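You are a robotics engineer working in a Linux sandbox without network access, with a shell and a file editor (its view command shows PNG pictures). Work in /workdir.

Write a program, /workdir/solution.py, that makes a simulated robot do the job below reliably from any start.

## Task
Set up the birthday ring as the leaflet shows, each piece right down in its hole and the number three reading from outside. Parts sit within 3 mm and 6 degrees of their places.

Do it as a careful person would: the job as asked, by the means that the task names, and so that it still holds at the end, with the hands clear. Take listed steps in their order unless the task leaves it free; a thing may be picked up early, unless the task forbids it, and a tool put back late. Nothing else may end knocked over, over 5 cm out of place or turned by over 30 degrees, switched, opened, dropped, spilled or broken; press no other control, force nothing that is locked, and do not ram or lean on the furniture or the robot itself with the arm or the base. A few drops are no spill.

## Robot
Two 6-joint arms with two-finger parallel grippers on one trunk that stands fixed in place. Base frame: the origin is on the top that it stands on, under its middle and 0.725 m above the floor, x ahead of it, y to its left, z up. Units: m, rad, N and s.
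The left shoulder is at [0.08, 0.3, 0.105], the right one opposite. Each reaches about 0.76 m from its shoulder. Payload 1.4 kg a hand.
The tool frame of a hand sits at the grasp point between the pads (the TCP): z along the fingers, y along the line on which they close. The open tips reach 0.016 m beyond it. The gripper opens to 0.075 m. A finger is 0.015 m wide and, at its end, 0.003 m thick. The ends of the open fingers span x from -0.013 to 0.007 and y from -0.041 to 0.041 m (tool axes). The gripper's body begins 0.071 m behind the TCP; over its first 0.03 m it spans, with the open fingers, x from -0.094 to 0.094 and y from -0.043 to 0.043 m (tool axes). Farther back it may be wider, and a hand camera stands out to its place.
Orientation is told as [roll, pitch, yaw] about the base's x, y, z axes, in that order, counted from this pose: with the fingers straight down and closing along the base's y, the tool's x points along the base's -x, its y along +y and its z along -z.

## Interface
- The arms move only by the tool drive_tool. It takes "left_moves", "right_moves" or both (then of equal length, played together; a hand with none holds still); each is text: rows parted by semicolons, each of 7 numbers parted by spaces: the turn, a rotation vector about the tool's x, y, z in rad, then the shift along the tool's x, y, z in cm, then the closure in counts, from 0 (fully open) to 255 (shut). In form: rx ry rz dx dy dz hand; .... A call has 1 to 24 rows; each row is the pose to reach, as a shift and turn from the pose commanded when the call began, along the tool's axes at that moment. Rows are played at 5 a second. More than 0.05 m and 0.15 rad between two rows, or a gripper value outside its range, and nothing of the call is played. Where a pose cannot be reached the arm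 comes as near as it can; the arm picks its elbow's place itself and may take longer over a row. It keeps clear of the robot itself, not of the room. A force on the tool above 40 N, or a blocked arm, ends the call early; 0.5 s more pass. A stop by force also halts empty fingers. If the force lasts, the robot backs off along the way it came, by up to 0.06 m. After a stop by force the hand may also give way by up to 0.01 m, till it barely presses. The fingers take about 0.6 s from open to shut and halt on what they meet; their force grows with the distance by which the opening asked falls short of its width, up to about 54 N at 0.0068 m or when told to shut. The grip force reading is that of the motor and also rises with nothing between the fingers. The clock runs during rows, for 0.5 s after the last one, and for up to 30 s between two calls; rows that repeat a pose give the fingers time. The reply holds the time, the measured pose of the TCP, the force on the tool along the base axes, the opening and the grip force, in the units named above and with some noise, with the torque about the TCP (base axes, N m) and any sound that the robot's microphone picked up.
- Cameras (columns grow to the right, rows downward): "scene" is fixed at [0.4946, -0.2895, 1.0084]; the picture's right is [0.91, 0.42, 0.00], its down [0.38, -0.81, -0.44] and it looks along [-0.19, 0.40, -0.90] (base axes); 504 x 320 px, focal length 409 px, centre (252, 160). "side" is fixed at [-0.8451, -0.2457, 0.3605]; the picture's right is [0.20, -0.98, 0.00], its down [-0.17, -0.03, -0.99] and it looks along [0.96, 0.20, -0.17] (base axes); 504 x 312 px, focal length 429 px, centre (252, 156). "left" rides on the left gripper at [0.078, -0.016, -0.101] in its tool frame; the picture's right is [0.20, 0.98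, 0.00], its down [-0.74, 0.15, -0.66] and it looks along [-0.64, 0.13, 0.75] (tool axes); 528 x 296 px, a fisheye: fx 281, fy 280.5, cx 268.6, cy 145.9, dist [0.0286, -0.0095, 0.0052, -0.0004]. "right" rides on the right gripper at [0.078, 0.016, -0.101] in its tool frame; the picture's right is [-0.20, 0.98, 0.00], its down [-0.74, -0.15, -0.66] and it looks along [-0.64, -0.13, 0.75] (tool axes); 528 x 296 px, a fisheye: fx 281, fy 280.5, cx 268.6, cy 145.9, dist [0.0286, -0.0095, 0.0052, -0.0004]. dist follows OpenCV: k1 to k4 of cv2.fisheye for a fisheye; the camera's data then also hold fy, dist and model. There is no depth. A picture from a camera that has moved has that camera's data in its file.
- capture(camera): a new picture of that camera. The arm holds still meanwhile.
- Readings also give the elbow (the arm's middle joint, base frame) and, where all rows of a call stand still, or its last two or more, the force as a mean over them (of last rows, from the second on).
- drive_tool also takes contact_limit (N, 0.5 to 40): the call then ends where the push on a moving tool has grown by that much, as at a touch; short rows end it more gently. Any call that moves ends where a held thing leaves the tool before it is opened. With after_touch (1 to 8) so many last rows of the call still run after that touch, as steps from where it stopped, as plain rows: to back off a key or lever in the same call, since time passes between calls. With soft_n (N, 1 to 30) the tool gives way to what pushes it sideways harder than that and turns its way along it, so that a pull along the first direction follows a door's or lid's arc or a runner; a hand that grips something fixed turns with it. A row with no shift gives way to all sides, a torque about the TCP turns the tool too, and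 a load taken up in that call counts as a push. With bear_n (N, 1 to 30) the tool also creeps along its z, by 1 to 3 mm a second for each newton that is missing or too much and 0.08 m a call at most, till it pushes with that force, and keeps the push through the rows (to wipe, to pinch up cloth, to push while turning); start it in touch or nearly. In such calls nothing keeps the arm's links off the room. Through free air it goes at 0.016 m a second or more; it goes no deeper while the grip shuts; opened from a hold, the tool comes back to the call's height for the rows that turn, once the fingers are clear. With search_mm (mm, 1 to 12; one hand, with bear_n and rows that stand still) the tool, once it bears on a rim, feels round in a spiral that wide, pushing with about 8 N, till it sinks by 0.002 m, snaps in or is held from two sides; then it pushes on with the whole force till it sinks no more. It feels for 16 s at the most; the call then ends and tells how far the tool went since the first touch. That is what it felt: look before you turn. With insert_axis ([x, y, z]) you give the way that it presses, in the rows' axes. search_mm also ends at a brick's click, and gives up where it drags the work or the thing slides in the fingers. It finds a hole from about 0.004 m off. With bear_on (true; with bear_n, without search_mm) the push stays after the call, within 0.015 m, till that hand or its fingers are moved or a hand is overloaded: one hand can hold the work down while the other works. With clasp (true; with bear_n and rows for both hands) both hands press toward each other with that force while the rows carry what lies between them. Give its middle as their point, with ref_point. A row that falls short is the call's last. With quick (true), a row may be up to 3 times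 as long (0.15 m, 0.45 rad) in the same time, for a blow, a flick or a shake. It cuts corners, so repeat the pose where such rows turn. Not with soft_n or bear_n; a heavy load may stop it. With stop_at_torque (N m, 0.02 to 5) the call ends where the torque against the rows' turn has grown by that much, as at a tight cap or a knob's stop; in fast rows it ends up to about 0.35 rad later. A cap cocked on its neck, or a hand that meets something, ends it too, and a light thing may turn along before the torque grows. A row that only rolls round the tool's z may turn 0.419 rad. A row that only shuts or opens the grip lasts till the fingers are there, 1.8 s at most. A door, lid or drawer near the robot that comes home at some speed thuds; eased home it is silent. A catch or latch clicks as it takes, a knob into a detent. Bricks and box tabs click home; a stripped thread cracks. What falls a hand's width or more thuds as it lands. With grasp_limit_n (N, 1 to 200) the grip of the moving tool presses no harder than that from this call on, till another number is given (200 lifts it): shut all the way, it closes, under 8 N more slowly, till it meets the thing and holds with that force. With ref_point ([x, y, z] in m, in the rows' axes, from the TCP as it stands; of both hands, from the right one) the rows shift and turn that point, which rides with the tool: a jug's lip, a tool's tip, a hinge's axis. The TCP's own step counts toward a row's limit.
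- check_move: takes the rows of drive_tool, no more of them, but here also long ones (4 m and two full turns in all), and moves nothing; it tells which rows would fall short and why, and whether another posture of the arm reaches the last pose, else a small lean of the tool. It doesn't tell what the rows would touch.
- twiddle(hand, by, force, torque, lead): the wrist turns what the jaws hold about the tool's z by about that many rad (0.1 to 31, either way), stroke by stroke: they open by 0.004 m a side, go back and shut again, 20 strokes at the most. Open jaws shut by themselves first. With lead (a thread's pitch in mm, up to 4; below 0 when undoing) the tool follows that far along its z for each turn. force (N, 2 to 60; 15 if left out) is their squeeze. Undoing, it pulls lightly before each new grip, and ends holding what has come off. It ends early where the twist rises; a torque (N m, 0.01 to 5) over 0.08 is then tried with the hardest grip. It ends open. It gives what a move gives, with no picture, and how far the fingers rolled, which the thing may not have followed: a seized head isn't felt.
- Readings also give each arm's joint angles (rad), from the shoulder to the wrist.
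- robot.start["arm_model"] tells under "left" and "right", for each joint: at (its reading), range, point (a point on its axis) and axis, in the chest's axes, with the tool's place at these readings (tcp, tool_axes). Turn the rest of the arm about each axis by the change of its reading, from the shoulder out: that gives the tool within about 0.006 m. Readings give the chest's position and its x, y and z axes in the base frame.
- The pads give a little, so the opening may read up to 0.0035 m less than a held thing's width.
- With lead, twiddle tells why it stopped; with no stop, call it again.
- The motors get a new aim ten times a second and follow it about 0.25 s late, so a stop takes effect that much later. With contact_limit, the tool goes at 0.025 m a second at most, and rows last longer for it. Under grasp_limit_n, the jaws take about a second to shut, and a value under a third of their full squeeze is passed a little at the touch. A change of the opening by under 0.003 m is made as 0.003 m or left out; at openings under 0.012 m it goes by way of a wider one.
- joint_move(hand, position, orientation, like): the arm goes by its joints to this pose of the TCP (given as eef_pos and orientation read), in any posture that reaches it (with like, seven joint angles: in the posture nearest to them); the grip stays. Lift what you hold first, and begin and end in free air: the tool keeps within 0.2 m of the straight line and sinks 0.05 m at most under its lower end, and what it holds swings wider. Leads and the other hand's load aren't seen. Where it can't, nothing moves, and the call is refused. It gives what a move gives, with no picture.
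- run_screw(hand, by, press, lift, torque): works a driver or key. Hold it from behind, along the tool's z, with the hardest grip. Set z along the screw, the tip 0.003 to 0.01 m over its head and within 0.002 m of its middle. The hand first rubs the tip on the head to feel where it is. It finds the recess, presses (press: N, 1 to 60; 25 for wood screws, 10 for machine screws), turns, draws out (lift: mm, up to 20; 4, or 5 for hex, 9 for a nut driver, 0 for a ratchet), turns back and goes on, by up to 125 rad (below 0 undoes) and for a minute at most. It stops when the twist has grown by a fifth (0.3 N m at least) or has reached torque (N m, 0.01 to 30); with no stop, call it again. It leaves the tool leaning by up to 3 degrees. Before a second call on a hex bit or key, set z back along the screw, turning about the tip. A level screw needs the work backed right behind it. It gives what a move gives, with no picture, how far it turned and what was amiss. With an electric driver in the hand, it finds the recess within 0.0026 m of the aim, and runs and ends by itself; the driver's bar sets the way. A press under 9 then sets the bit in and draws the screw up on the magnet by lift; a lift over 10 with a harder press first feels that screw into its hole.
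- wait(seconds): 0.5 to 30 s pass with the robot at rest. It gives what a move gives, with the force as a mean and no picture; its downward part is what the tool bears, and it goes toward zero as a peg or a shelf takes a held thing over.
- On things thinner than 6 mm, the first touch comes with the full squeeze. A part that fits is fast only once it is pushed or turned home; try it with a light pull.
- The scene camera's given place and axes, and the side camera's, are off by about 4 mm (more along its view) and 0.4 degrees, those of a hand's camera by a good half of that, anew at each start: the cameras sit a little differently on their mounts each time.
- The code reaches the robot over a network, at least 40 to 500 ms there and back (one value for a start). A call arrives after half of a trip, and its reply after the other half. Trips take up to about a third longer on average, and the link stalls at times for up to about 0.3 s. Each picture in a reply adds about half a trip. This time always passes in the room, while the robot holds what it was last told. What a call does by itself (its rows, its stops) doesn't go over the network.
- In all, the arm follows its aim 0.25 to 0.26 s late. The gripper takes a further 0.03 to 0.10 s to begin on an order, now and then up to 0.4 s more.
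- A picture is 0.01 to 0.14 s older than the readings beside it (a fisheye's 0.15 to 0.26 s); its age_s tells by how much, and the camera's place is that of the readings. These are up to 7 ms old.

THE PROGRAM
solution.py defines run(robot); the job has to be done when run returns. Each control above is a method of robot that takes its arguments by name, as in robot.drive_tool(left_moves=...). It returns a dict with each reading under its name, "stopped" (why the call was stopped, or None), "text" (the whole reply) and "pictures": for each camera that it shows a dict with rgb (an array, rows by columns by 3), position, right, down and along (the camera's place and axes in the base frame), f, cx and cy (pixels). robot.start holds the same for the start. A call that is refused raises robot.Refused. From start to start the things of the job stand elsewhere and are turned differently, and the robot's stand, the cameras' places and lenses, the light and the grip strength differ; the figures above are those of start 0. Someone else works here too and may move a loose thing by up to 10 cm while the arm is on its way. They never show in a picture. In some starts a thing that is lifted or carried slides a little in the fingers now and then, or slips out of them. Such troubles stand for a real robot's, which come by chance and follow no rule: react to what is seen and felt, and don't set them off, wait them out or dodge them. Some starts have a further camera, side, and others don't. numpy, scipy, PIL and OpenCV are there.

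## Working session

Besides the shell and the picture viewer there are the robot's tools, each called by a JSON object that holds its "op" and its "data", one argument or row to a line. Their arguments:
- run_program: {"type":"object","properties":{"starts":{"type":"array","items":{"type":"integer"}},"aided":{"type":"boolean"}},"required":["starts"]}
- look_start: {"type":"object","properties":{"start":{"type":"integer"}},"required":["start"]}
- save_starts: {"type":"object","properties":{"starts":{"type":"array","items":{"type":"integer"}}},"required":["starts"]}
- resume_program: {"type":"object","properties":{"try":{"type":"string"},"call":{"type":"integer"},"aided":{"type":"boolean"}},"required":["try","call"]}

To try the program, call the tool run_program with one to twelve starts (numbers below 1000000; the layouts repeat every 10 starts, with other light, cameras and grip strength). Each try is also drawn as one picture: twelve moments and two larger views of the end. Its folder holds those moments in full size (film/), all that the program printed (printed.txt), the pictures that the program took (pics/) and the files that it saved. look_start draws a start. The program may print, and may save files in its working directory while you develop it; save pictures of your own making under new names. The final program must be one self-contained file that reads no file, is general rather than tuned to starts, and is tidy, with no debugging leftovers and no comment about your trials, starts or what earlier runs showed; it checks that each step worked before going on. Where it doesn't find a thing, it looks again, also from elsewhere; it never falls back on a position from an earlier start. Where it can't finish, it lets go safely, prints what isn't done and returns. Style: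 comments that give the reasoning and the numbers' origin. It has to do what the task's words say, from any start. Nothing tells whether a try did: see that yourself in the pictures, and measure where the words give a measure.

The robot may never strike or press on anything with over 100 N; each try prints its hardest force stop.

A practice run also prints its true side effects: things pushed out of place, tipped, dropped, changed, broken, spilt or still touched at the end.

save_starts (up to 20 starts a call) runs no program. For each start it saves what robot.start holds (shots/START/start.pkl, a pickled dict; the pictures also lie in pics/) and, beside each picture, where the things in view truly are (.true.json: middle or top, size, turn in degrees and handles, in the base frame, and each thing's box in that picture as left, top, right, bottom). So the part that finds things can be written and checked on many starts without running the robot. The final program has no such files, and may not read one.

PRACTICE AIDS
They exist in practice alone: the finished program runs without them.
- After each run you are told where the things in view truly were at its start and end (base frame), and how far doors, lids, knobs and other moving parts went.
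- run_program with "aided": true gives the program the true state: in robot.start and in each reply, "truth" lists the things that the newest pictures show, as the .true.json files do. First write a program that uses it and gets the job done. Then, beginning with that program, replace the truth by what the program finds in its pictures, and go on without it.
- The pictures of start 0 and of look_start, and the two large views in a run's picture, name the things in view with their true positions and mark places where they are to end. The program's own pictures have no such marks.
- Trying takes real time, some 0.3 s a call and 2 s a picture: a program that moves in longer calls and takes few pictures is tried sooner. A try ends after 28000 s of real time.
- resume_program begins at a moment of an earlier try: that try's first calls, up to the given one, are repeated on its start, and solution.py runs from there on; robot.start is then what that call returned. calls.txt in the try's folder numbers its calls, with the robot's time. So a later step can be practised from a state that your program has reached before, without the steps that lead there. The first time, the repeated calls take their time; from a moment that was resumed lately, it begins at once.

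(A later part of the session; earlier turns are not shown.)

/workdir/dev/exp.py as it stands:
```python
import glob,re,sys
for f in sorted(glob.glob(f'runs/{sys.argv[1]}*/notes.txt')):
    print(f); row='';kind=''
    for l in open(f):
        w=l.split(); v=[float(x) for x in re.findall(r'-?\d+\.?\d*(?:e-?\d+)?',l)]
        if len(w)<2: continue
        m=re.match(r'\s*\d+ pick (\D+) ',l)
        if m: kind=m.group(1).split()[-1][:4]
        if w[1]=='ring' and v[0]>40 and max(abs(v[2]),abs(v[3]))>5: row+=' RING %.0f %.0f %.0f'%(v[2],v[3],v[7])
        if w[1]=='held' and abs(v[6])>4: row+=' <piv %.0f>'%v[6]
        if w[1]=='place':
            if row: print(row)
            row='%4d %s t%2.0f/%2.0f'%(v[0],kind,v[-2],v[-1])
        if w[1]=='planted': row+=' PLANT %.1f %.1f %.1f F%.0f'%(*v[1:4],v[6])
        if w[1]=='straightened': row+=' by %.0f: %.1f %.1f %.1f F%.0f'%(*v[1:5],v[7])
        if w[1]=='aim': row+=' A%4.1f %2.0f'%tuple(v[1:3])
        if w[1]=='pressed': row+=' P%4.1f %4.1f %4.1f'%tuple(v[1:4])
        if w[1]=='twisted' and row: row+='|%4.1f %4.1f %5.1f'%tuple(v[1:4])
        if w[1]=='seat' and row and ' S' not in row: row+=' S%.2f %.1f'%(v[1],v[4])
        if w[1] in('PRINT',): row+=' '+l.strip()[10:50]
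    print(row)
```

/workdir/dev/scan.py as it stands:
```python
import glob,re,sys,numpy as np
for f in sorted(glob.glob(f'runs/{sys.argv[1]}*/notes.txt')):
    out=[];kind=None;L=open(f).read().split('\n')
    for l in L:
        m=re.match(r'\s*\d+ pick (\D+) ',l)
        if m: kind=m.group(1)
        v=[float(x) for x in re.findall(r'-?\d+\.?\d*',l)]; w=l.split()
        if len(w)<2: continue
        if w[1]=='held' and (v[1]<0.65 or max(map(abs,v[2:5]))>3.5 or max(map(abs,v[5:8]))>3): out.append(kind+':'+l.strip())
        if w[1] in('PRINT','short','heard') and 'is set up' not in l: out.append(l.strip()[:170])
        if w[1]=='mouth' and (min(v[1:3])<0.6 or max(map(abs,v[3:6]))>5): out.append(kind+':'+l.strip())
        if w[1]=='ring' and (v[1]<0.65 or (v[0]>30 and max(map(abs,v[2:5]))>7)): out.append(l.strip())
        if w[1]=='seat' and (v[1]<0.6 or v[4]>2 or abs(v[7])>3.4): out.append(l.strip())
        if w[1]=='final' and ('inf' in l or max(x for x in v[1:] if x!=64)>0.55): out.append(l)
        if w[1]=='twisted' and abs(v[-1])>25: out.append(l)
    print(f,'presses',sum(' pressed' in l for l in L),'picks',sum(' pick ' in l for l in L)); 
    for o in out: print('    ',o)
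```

```bash
cd /workdir && python3 dev/exp.py 028 > /tmp/e.txt; grep -c " P" /tmp/e.txt; awk '/^runs/{print;next} !/ S[01]/{print; p=1; next} p{print; p=0}' /tmp/e.txt | cut -c1-170; python3 dev/scan.py 028 | tail -40 | cut -c1-170
```

```text
115
runs/028_start104/notes.txt
runs/028_start114/notes.txt
runs/028_start70/notes.txt
runs/028_start71/notes.txt
runs/028_start72/notes.txt
 rouble: the candle holder is no longer w
  66 hold t14/27 P 2.0 -0.1 -1.7| 2.3 -0.0  -3.4| 2.0  0.7  -9.0| 1.3  0.1 -15.1 S0.48 0.4| 1.5 -0.5 -11.5
runs/028_start73/notes.txt
runs/028_start75/notes.txt
runs/028_start76/notes.txt
 470 thre t 9/22 P-0.7  0.1 -0.2|-1.4 -0.4  -0.9|-0.3 -0.0  -0.6
 515 thre t10/ 4 P 0.6  0.6 -1.6|-1.6 -0.1  -3.9|-0.3  1.0 -10.4|-1.3  1.6 -15.5 S0.92 -0.8
 683 cand t 7/20 P 2.1  2.4  1.1| 2.4  0.3   1.0| 2.7 -0.5   1.3
 725 cand t 8/20 P 3.0 -0.0  1.0| 3.5  0.4   0.9| 3.0 -1.1   1.2
 766 cand t 8/21 P 1.9  0.2  1.0| 1.8 -0.5   0.6| 1.4 -1.2   0.8 RING 1 -5 -0
 804 cand t 8/21 P 2.0  1.8  1.5| 2.4  0.7   0.8| 1.9  0.7   1.2
 843 cand t 8/21 P 2.7 -0.2  0.5| 3.4 -0.0   0.6| 2.0 -0.5   1.0
 886 cand t 9/22 P 0.0 -0.2 -0.7|-2.6 -0.4  -4.0| 1.0 -1.3  -7.1|-1.3 -0.8 -22.0 S0.88 0.3
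runs/028_start77/notes.txt
runs/028_start78/notes.txt
runs/028_start79/notes.txt
runs/028_start94/notes.txt
     449 seat number three 0.86 [-1.  -0.2  0.9] [-0.1  0.9 23.7]
     455 seat number three 1.0 [-0.1  0.3 -1.1] [-0.   0.4 23.6]
runs/028_start114/notes.txt presses 9 picks 33
     434 seat number three 0.94 [-0.6 -0.9  0.3] [-1.4  1.3 22.4]
     441 seat number three 0.96 [-1.  -0.6  1.3] [-0.2  0.5 24.2]
     446 seat number three 1.0 [ 0.3 -0.2 -0.3] [ 0.3  0.5 24. ]
runs/028_start70/notes.txt presses 9 picks 33
     185 seat candle holder 0.82 [-0.3 -0.   5. ] [-1.1 -4.7 -0. ]
runs/028_start71/notes.txt presses 9 picks 29
     79 seat candle holder 0.54 [ 1.2  0.7 -0.6] [ 0.4  0.2 -0. ]
     200 seat candle holder 0.56 [-1.6 -0.3 -0.5] [-0.5  1.1 -0. ]
runs/028_start72/notes.txt presses 10 picks 32
     35 PRINT Trouble: the candle holder is no longer where it was
     91 seat candle holder 0.48 [0.9 0.4 0.4] [ 0.3 -4.2  0. ]
     130 seat candle holder 0.52 [1.5 0.4 0.3] [ 0.7 -5.4  0. ]
     367 seat toadstool 0.92 [0.4 0.4 3.2] [ 3.3 -3.5  0. ]
runs/028_start73/notes.txt presses 9 picks 27
     105 PRINT Trouble: the candle holder is no longer where it was
     number three:414 mouth 0.84 1.0 [ 6.3 -1.5  0.4] foot [ 2.5 -0.3 17.5]
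runs/028_start75/notes.txt presses 9 picks 30
     75 seat candle holder 0.59 [0.3 0.4 0. ] [ 0.2 -0.4 -0. ]
     88 PRINT Trouble: the candle holder is no longer where it was
     candle holder:175 held 0.97 [-5.6  0.3 -1.2] [0.4 2.4 0. ] 15.2
     520 seat yellow candle 0.94 [-0.1  0.   2.2] [-0.7 -1.  -0. ]
runs/028_start76/notes.txt presses 15 picks 31
     178 seat candle holder 0.59 [ 0.4 -0.7  0.1] [-0.2  0.2 -0. ]
     196 PRINT Trouble: the candle holder is no longer where it was
     235 ring 0.9 [-0.4 -7.4 -0.2] [-0.6 -0.5  0. ]
     number three:470 held 0.79 [ 4.5 -0.8  0.8] [-0.8 -6.1  1. ] 9.5
     yellow candle:683 held 0.96 [ 0.4 -0.5  5.3] [ 0.9 -7.5  0.4] 10.9
runs/028_start77/notes.txt presses 9 picks 33
runs/028_start78/notes.txt presses 9 picks 27
runs/028_start79/notes.txt presses 9 picks 29
     137 seat candle holder 0.72 [ 0.2 -1.5  2.1] [ 3.1 -0.  -0. ]
     red candle:432 mouth 0.83 0.52 [-2.4 -0.5  2.2] foot [ 1.5  1.7 18.1]
runs/028_start94/notes.txt presses 9 picks 31
     420 seat number three 0.93 [-0.7  0.3  0.2] [ 1.7  1.4 24.5]
     426 seat number three 0.99 [-0.7 -0.2  0.8] [ 0.   0.4 25.4]
     432 seat number three 1.0 [ 0.2  0.2 -1.2] [ 0.1  0.3 25. ]
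     red candle:494 held 0.94 [ 1.4 -0.2  2.5] [-0.7 -3.5  0.4] 11.3
```

```bash
cd /workdir && ls src && cat dev/final.py && python3 dev/final.py && wc solution.py && grep -n "AIMS" solution.py
```

```text
00_doc.py
10_base.py
20_ring.py
25_shapes.py
26_kinds.py
27_fit.py
28_find.py
30_hand.py
40_arm.py
45_plan.py
50_job.py
import glob,re
text=''.join(open(f).read() for f in sorted(glob.glob('/workdir/src/*.py')))
text=''.join(l for l in text.splitlines(True) if not l.lstrip().startswith('note('))
open('/workdir/solution.py','w').write(text)
import ast
tree=ast.parse(text)
for i,l in enumerate(text.split('\n'),1):
    if len(l)>120: print('long',i,len(l),l.strip()[:60])
names=re.findall(r'\w+',re.sub(r'"""[\s\S]*?"""|#.*','',text))
from collections import Counter
c=Counter(names)
for n in ast.walk(tree):
    if isinstance(n,(ast.FunctionDef,ast.ClassDef)) and c[n.name]<2: print('unused',n.name)
    if isinstance(n,ast.Name) and isinstance(n.ctx,ast.Store) and c[n.id]<2: print('unused',n.id)
    if isinstance(n,ast.Attribute) and isinstance(n.ctx,ast.Store) and c[n.attr]<2: print('unused attr',n.attr)
    if isinstance(n,ast.FunctionDef):
        used={m.id for m in ast.walk(n) if isinstance(m,ast.Name) and isinstance(m.ctx,ast.Load)}
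        for a in n.args.args+([n.args.kwarg] if n.args.kwarg else []):
            if a.arg not in used and a.arg!='self': print('unused arg',n.name,a.arg)
        for m in ast.walk(n):
            if isinstance(m,ast.Name) and isinstance(m.ctx,ast.Store) and m.id not in used and m.id!='_': print('unused local',n.name,m.id)
print(len(text.split('\n')),'lines'); assert 'note(' not in text
1787 lines
 1786 11385 90584 solution.py
1245:AIMS = [(0.8, 0), (0.8, 0), (0.8, -1.2), (0.8, 1.2), (2, 0), (-0.4, 0), (2, -1.2), (2, 1.2)]
1623:        for along, across in AIMS:
```

```bash
cd /workdir && sed -n 1,480p solution.py
```

```text
"""Sets up the birthday ring as its leaflet shows: three candle holders, the fir tree, the toadstool,
the number three, and the red, yellow and blue candles, in that order.

The pegs have 0.3 mm of play at most, while the arm's readings are millimetres and degrees off.
So the program works by sight and lets the soft arm do the rest:
- The scene camera finds the ring roughly. Sights of the ring with a hand's camera then tell the
  errors of that arm's joints.
- Each piece is found by its colour and measured by fitting its known outline to the picture's
  edges: before the grip, in the fingers, and in its hole.
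- A piece goes in leaning. Its low edge is set in the hole and drawn against the wall, and then it
  is brought upright and pushed home.
- The readings and a picture have to agree that a step has worked before the next one begins.

Poses are 4 x 4 matrices in the base frame unless other axes are named; units are m and rad.
"""
from itertools import product

import cv2
import numpy as np
from scipy.spatial import ConvexHull, cKDTree
from scipy.spatial.transform import Rotation

UP = np.array([0.0, 0.0, 1.0])
deg = np.radians


class Trouble(Exception):
    """A step did not work; the text says what was seen or felt."""


class OutOfReach(Trouble):
    """The arm could not follow a move, but has touched nothing."""


# ---------------------------------------------------------------- geometry

def rot(vector):
    return cv2.Rodrigues(np.asarray(vector, float))[0]


def rotvec(matrix):
    return Rotation.from_matrix(matrix).as_rotvec()


def unit(v):
    return v / np.maximum(np.linalg.norm(v, axis=-1, keepdims=True), 1e-12)


def wrap(angle, period=2 * np.pi):
    return (angle + period / 2) % period - period / 2


def heading(angle):
    return np.array([np.cos(angle), np.sin(angle), 0.0])


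def bearing(v):
    return np.arctan2(v[1], v[0])


def frame(position, axes=np.eye(3)):
    pose = np.eye(4)
    pose[:3, :3], pose[:3, 3] = axes, position
    return pose


def inv(pose):
    return frame(-pose[:3, :3].T @ pose[:3, 3], pose[:3, :3].T)


def apply(pose, points):
    return points @ pose[:3, :3].T + pose[:3, 3]


def each(poses, points):
    """The points at each of many poses."""
    return points @ poses[:, :3, :3].transpose(0, 2, 1) + poses[:, None, :3, 3]


def nudge(step):
    """A small motion from its six numbers: the shift, then the turn."""
    return frame(step[:3], rot(step[3:]))


def gap(start, end):
    """The six numbers that lead from one pose to another, in the first one's axes."""
    between = inv(start) @ end
    return np.r_[between[:3, 3], rotvec(between[:3, :3])]


def shifted(pose, by):
    return frame(by) @ pose


def upright(position, yaw=0.0):
    return frame(position, rot(yaw * UP))


FINGERS_DOWN = np.diag([-1.0, 1.0, -1.0])


def hand_pose(position, yaw, tilt):
    """Fingers down and swung forward by tilt; forward is yaw, the camera is behind."""
    return frame(position, rot(yaw * UP) @ rot([0, -tilt, 0]) @ FINGERS_DOWN)


def forward(hand):
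    """The yaw of a hand's pose."""
    return bearing(np.cross(hand[:3, 1], UP))


# ---------------------------------------------------------------- pictures

class View:
    """One picture with its lens and the best known pose of its camera."""

    def __init__(self, picture):
        self.lens = picture
        axes = np.array([picture["right"], picture["down"], picture["along"]]).T
        self.pose = frame(picture["position"], Rotation.from_matrix(axes).as_matrix())
        self.rgb = np.ascontiguousarray(picture["rgb"])
        self.height, self.width = self.rgb.shape[:2]
        # A lens blurs light, not grey values: edges keep their place only in linear light.
        self.light = cv2.GaussianBlur((self.rgb / np.float32(255)) ** 2.2, (0, 0), 0.6)
        self.tints = tint_maps(self.rgb)
        self.free = np.ones((self.height, self.width), bool)     # not hidden by the hand
        self.fisheye = picture.get("model") == "fisheye"
        self.focal = np.array([picture["f"], picture.get("fy", picture["f"])])
        self.centre = np.array([picture["cx"], picture["cy"]]) - 0.5

    def bend(self, angle):
        k, square = self.lens["dist"], angle * angle
        return angle * (1 + square * (k[0] + square * (k[1] + square * (k[2] + square * k[3]))))

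    def pixel(self, local):
        """Pixels of points given in the camera's own axes."""
        if self.fisheye:
            radius = np.maximum(np.hypot(local[..., 0], local[..., 1]), 1e-9)
            scale = self.bend(np.minimum(np.arctan2(radius, local[..., 2]), 1.6)) / radius
        else:
            scale = 1 / np.maximum(local[..., 2], 1e-3)
        return local[..., :2] * scale[..., None] * self.focal + self.centre

    def project(self, points):
        return self.pixel(apply(inv(self.pose), points))

    def on_level(self, pixels, height):
        """Where the rays through these pixels meet a level plane."""
        flat = (np.asarray(pixels, float) - self.centre) / self.focal
        if self.fisheye:
            radius = np.maximum(np.linalg.norm(flat, axis=-1, keepdims=True), 1e-9)
            angle = radius.copy()
            for _ in range(4):
                angle += radius - self.bend(angle)
            ray = np.concatenate([flat / radius * np.sin(angle), np.cos(angle)], -1)
        else:
            ray = np.concatenate([flat, np.ones_like(flat[..., :1])], -1)
        ray = ray @ self.pose[:3, :3].T
        eye = self.pose[:3, 3]
        return eye + ray * (height - eye[2]) / np.minimum(ray[..., 2:], -1e-3)

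    def shows(self, pixels, free=None):
        column, row = np.round(pixels[..., 0]).astype(int), np.round(pixels[..., 1]).astype(int)
        inside = (column > 1) & (column < self.width - 2) & (row > 1) & (row < self.height - 2)
        free = self.free if free is None else free
        return inside & free[row.clip(0, self.height - 1), column.clip(0, self.width - 1)]


def sample(image, pixels):
    """Bilinear values of a picture at a two-dimensional array of pixels."""
    return cv2.remap(image, pixels.astype(np.float32), None, cv2.INTER_LINEAR,
                     borderMode=cv2.BORDER_REPLICATE)


def hull_mask(view, pixel_sets, grow=0):
    """The pixels that the convex hulls of these point sets cover."""
    mask = np.zeros((view.height, view.width), np.uint8)
    for pixels in pixel_sets:
        hull = cv2.convexHull(np.round(pixels.clip(-2000, 2000) * 16).astype(np.int32))
        cv2.fillConvexPoly(mask, hull, 1, shift=4)
    if grow:
        mask = cv2.dilate(mask, cv2.getStructuringElement(cv2.MORPH_ELLIPSE, (2 * grow + 1,) * 2))
    return mask > 0


def profiles(view, pixels, normals, reach):
    """Colours across an outline, at half-pixel steps from inside to outside."""
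    steps = np.arange(-reach - 1.5, reach + 1.51, 0.5)
    line = pixels[:, None] + steps[None, :, None] * normals[:, None]
    along = np.c_[-normals[:, 1], normals[:, 0]][:, None] * 0.7
    return steps, sum(sample(view.light, line + k * along) for k in (-1, 0, 1)) / 3


def peak(steps, strength, rank=None):
    """Place (to a fraction of a step) and height of each row's best local maximum."""
    middle = strength[:, 1:-1]
    is_peak = (middle >= strength[:, :-2]) & (middle >= strength[:, 2:])
    rank = middle if rank is None else rank[:, 1:-1]
    best = np.argmax(np.where(is_peak, rank, -np.inf), axis=1)
    rows = np.arange(len(best))
    a, b, c = (strength[rows, best + k] for k in range(3))
    fraction = np.clip(0.5 * (a - c) / np.minimum(a - 2 * b + c, -1e-9), -1, 1)
    return steps[best + 1] + 0.5 * fraction, np.where(is_peak[rows, best], b, 0.0)


# Edge errors run along an outline together, so an edge point counts as this uncertain (px),
# about three times its own scatter.
EDGE_NOISE = 0.6


def fit_to_edges(view, pose, points, edges, normals, prior, stiffness, tolerance):
    """Move a body's pose (camera axes) till its outline points lie on the edges found.

    The prior pose pulls with the given 6 x 6 information. Gives the pose, what the edges
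    alone tell about it (information) and the remaining distances in pixels.
    """
    def distances(at):
        return np.sum((view.pixel(apply(at, points)) - edges) * normals, axis=1)

    information = np.zeros((6, 6))
    for _ in range(4):
        miss = distances(pose)
        slope = np.array([distances(pose @ nudge(1e-5 * e)) - miss for e in np.eye(6)]).T / 1e-5
        weight = 1 / (1 + (miss / tolerance) ** 2) / max(EDGE_NOISE, tolerance) ** 2
        information = slope.T @ (slope * weight[:, None])
        pull = slope.T @ (weight * miss) + stiffness @ gap(prior, pose)
        pose = pose @ nudge(-np.linalg.solve(information + stiffness, pull))
    return pose, information, distances(pose)


def spread(*sigmas):
    """Information matrix of independent uncertainties."""
    return np.diag(1 / np.array(sigmas, float) ** 2)


def about(point, information):
    """The same information, where it was meant for shifts of this point and turns about it."""
    lever = np.eye(6)
    lever[:3, 3:] = -np.cross(np.eye(3), point)
    return lever.T @ information @ lever


# ---------------------------------------------------------------- the ring
# Measured from close pictures (m). The ring's frame lies on the table under its middle,
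# with hole 0 on its x axis and the numbers running anticlockwise.

RING_OUTER, RING_INNER, RING_TOP, RING_BEVEL = 0.112, 0.058, 0.019, 0.003
HOLE_CIRCLE, HOLE_RADIUS = 0.085, 0.0085


def hole_frame(number):
    """A hole's mouth in the ring's frame; its x points out of the ring."""
    angle = number * np.pi / 3
    return upright(HOLE_CIRCLE * heading(angle) + RING_TOP * UP, angle)


def circle(count):
    angle = np.arange(count) * 2 * np.pi / count
    return np.c_[np.cos(angle), np.sin(angle), np.zeros(count)]


def ring_outline(eye, holes):
    """Edge points of the top face as seen from eye, their normals out of the wood, and
    which of them belong to holes."""
    outer, inner, small = circle(180), circle(120), circle(24)
    rim = RING_OUTER * outer + RING_TOP * UP
    # The 45 degree bevel shows its lower edge, unless the view over it is flatter than that.
    steep = np.sum((rim - eye) * outer, axis=1) < eye[2] - RING_TOP
    rim -= RING_BEVEL * np.where(steep[:, None], UP, outer)
    points = [rim, RING_INNER * inner + RING_TOP * UP]
    points += [hole_frame(n)[:3, 3] + HOLE_RADIUS * small for n in holes]
    normals = np.vstack([outer, -inner] + [-small] * len(holes))
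    return np.vstack(points), normals, np.arange(len(normals)) >= len(outer) + len(inner)


def image_normals(view, pose, points, normals):
    """Pixels of points on level edges, and the edges' normals in the picture."""
    pixels = view.pixel(apply(pose, points))
    along = unit(view.pixel(apply(pose, points + 1e-4 * np.cross(normals, UP))) - pixels)
    across = np.c_[-along[:, 1], along[:, 0]]
    outward = view.pixel(apply(pose, points + 1e-4 * normals)) - pixels
    return pixels, across * np.sign(np.sum(outward * across, axis=1))[:, None]


def ring_edges(view, pose, holes, free, reach):
    """Outline points in view, the edges found across them, their normals and whether each
    edge is clear."""
    points, normals, in_hole = ring_outline(inv(pose)[:3, 3], holes)
    pixels, across = image_normals(view, pose, points, normals)
    seen = view.shows(pixels, free)
    if seen.sum() < 8:
        return points[:0], pixels[:0], across[:0], seen[:0]
    points, pixels, across, in_hole = points[seen], pixels[seen], across[seen], in_hole[seen]
    steps, colours = profiles(view, pixels, across, reach)
    change = (colours[:, 4:] - colours[:, :-4]) / (colours.mean(axis=1, keepdims=True) + 0.05)
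    # Holes are darker than the wood. The rims may be as bright as the table, but are redder.
    darker, redder = -change.mean(axis=2), change[..., 2] - change[..., 0]
    offset, strength = peak(steps[2:-2], np.where(in_hole[:, None], darker, np.hypot(darker, 2 * redder)))
    edges = pixels + offset[:, None] * across
    return points, edges, across, (strength > 0.12) & view.shows(edges, free)


# ---------------------------------------------------------------- the pieces
# Shapes measured from close pictures (mm). A piece's frame has its origin in the middle of its
# foot and z along its axis. Each is a union of convex parts.

def turned(*profile):
    """A convex part from (radius, height) pairs."""
    return np.vstack([radius * circle(40) + height * UP for radius, height in profile]) / 1000


def bent_rod(middle, bend, first, last, radius):
    """Convex stretches of a round rod bent in the x-z plane, between two angles (degrees)."""
    section, rims = circle(20) * radius, []
    for angle in deg(np.linspace(first, last, 11)):
        outward = np.array([np.cos(angle), 0, np.sin(angle)])
        rims.append([middle[0], 0, middle[1]] + (bend + section[:, :1]) * outward + section[:, 1:2] * [0, 1, 0])
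    return [np.vstack(pair) / 1000 for pair in zip(rims, rims[1:])]


def box(*limits):
    return np.array(list(product(*limits))) / 1000


def skin(parts, spacing=0.006):
    """Points all over the surfaces of convex parts."""
    found = []
    for part in parts:
        faces = ConvexHull(part).equations
        axes = [np.arange(low, high + spacing, spacing) for low, high in zip(part.min(axis=0), part.max(axis=0))]
        lattice = np.stack(np.meshgrid(*axes), axis=-1).reshape(-1, 3)
        outside = lattice @ faces[:, :3].T + faces[:, 3]
        nearest, outside = outside.argmax(axis=1), outside.max(axis=1)
        found.append((lattice - outside[:, None] * faces[nearest, :3])[np.abs(outside) < 0.6 * spacing])
    return np.vstack(found)


class Shape:
    """coloured: the parts in the piece's own colour; plain: the others; mouth: the rim of a dark
    opening; floor: the height below which it is hidden in a hole."""

    def __init__(self, coloured, plain=(), mouth=None, floor=-1.0):
        self.parts = list(coloured) + list(plain)
        self.coloured = len(coloured)
        self.mouth, self.floor = mouth, floor
        # A few dozen points inside the coloured parts serve for quick tests of colour and of what is hidden.
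        core = np.vstack([part.mean(axis=0) + share * (part - part.mean(axis=0))
                          for part in coloured for share in (0.85, 0.7, 0.35)])
        core = core[core[:, 2] > floor]
        self.core = core[np.linspace(0, len(core) - 1, 47).astype(int)]
        self.height = max(part[:, 2].max() for part in self.parts)

    def sunk(self, depth):
        return Shape(self.parts[:self.coloured], self.parts[self.coloured:], self.mouth, depth)

    def mask(self, view, pose, grow=0, coloured_only=False):
        parts = self.parts[:self.coloured] if coloured_only else self.parts
        return hull_mask(view, [view.pixel(apply(pose, part)) for part in parts], grow)

    def outline(self, view, pose, spacing=1.5):
        """Points of the silhouette (piece's axes), their pixels, outward normals in the picture
        and the part of each; -1 marks the rim of the dark mouth."""
        parts = list(self.parts)
        if self.mouth is not None and inv(pose)[2, 3] > self.height + 0.03:
            parts.append(self.mouth)
        hulls, found = [], []
        for index, part in enumerate(parts):
            local = apply(pose, part)
            flat = (local[:, :2] / np.maximum(local[:, 2:], 0.01) * view.focal[0]).astype(np.float32)
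            loop = cv2.convexHull(flat, returnPoints=False).ravel()
            loop = np.r_[loop, loop[0]]
            sides = np.diff(flat[loop], axis=0)
            run = np.r_[0, np.cumsum(np.linalg.norm(sides, axis=1))]
            at = np.arange(0.3, run[-1], spacing)
            side = np.searchsorted(run, at) - 1
            share = ((at - run[side]) / (run[side + 1] - run[side]))[:, None]
            first, second = part[loop[side]], part[loop[side + 1]]
            found.append((first + share * (second - first), unit(second - first),
                          flat[loop[side]] + share * sides[side], np.full(len(at), index)))
            outward = unit(np.c_[sides[:, 1], -sides[:, 0]])
            hulls.append((outward, np.sum(outward * flat[loop[:-1]], axis=1)))
        points, along, flat, owner = (np.concatenate(x) for x in zip(*found))
        keep = points[:, 2] > self.floor
        for index, (outward, limit) in enumerate(hulls[:len(self.parts)]):
            keep &= (owner == index) | (owner == len(self.parts)) | ((flat @ outward.T - limit).max(axis=1) > -0.02)
        points, along, owner = points[keep], along[keep], owner[keep]
        pixels = view.pixel(apply(pose, points))
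        along = unit(view.pixel(apply(pose, points + 1e-4 * along)) - pixels)
        return points, pixels, np.c_[along[:, 1], -along[:, 0]], np.where(owner == len(self.parts), -1, owner)


PEG = turned((8.2, 0), (8.2, 18))
HOLDER = Shape([turned((8.2, 0), (8.2, 15.7)), turned((16.1, 15.7), (16.1, 17.6)), turned((8.55, 17.6), (8.55, 28.6))],
               mouth=turned((6.35, 28.6)))
# In its rack a candle ends in a clear edge; without that only its tip would tell its height.
CANDLE, RACKED_CANDLE = (Shape([turned((6.2, low), (6.2, 84.4), (2.4, 92))]) for low in (0, 12.5))
TREE = Shape([turned((17.9, 17.6), (17.9, 27), (10.5, 34.7)), turned((14.4, 34.7), (14.4, 43.9), (6.7, 51.7)),
              turned((10.45, 51.7), (10.45, 60.8), (2.6, 68.6))], [PEG])
TOADSTOOL = Shape([turned((17.9, 42), (17.9, 50.2), (14.5, 57.1), (7.9, 61.8), (1, 63.1))],
                  [PEG, turned((9.2, 18.4), (7.5, 42))])
# The three reads the right way from its -y side.
THREE = Shape(bent_rod((0, 34), 12.8, -157, 98, 5.1) + bent_rod((0, 58), 10.85, -100, 158, 5.1), [PEG])


# Measured like the shapes (m): how high the feet stand in the trays, and how deep they sit in a
# hole of the ring, in a holder's cup and in a tray's rack.
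TRAY_FLOOR = 0.005
HOLE_DEPTH, CUP_DEPTH, RACK_DEPTH = 0.014, 0.0235, 0.0135


class Kind:
    """A sort of piece and how it is taken: tip is the fingertips' height above its foot, width
    what the grip then reads, opening that of the approach, and waiting what shows of it in its tray."""

    def __init__(self, name, shape, colour, tip, width, opening, waiting=None):
        self.name, self.shape, self.colour = name, shape, colour
        self.tip, self.width, self.opening = tip, width, opening
        self.is_candle, self.is_round = shape is CANDLE, shape is not THREE
        self.depth = CUP_DEPTH if self.is_candle else HOLE_DEPTH
        self.waiting, self.seated = waiting or shape.sunk(RACK_DEPTH), shape.sunk(self.depth + 0.0015)
        # Glare takes the colour off most of a brass holder; the others match half and more.
        self.least_match = 0.2 if shape is HOLDER else 0.5
        self.skin = skin(shape.parts)
        self.foot_radius = 0.0062 if self.is_candle else 0.0082


# Each is pinched as low as its seat and its shape allow: the nearer the grip is to the foot, the
# less the hand's error of angle moves the foot, and the less a push can turn it in the fingers.
HOLDERS = Kind("candle holder", HOLDER, "yellow", 0.021, 0.0152, 0.045, HOLDER)
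FIR = Kind("fir tree", TREE, "green", 0.0317, 0.0274, 0.055)
MUSHROOM = Kind("toadstool", TOADSTOOL, "red", 0.0367, 0.034, 0.055)
NUMBER = Kind("number three", THREE, "purple", 0.0347, 0.0096, 0.04)
RED, YELLOW, BLUE = (Kind(colour + " candle", CANDLE, colour, 0.0307, 0.011, 0.04, RACKED_CANDLE)
                     for colour in ("red", "yellow", "blue"))

# The leaflet's steps in their order, each with its hole. Hole 0 is the front one.
STEPS = [(HOLDERS, 1), (HOLDERS, 3), (HOLDERS, 5), (FIR, 2), (MUSHROOM, 4), (NUMBER, 0),
         (RED, 1), (YELLOW, 3), (BLUE, 5)]


def tint_maps(rgb):
    """How much each pixel looks like each of the pieces' colours, from 0 to 1. The offsets lie
    just above what the pale wood reaches; yellow stands for brass too."""
    smooth = cv2.GaussianBlur(rgb.astype(np.float32), (0, 0), 0.6)
    top = smooth.max(axis=2)
    r, g, b = np.moveaxis(smooth, 2, 0) / (top + 12)
    maps = {"red": (r - np.maximum(g, b) - 0.3) / 0.3,
            "green": (g - np.maximum(r, b)) / 0.2,
            "blue": np.minimum(b - r, 3 * (g - r) + 0.1) / 0.4,
            "purple": (np.minimum(r, b) - g) / 0.2,
            "yellow": (np.minimum(r, g) - b - 0.25) / 0.35,
            "dark": (150 - top) / 80}
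    return {name: value.clip(0, 1) for name, value in maps.items()}


def colour_cover(view, shape, colour, poses, free):
    """For each of many poses (camera axes), how much of the shape lies on its colour.
    What the hand hides counts as neither good nor bad."""
    pixels = view.pixel(each(poses, shape.core))
    tint = np.pad(np.where(free, view.tints[colour], np.float32(0.25))[1:-1, 1:-1], 1)
    return sample(tint, pixels).mean(axis=1)


def grid(pose, *ranges):
    """Poses round a given one, shifted along the first two or three axes of the frame it is in."""
    steps = np.stack(np.meshgrid(*ranges), axis=-1).reshape(-1, len(ranges))
    poses = np.repeat(pose[None], len(steps), axis=0)
    poses[:, :len(ranges), 3] += steps
    return poses


def span(reach, step):
    count = int(round(reach / step))
    return step * np.arange(-count, count + 1)


def edge_strength(colours, tint, part, shape, lag):
    """How sharply the colour changes along lines that cross an outline outward, and how much
    that looks like the shape's own edge: there its colour ends. A mouth is dark inside."""
    change = (colours[:, lag:] - colours[:, :-lag]) / (colours[:, lag:] + colours[:, :-lag] + 0.1) * 2
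```

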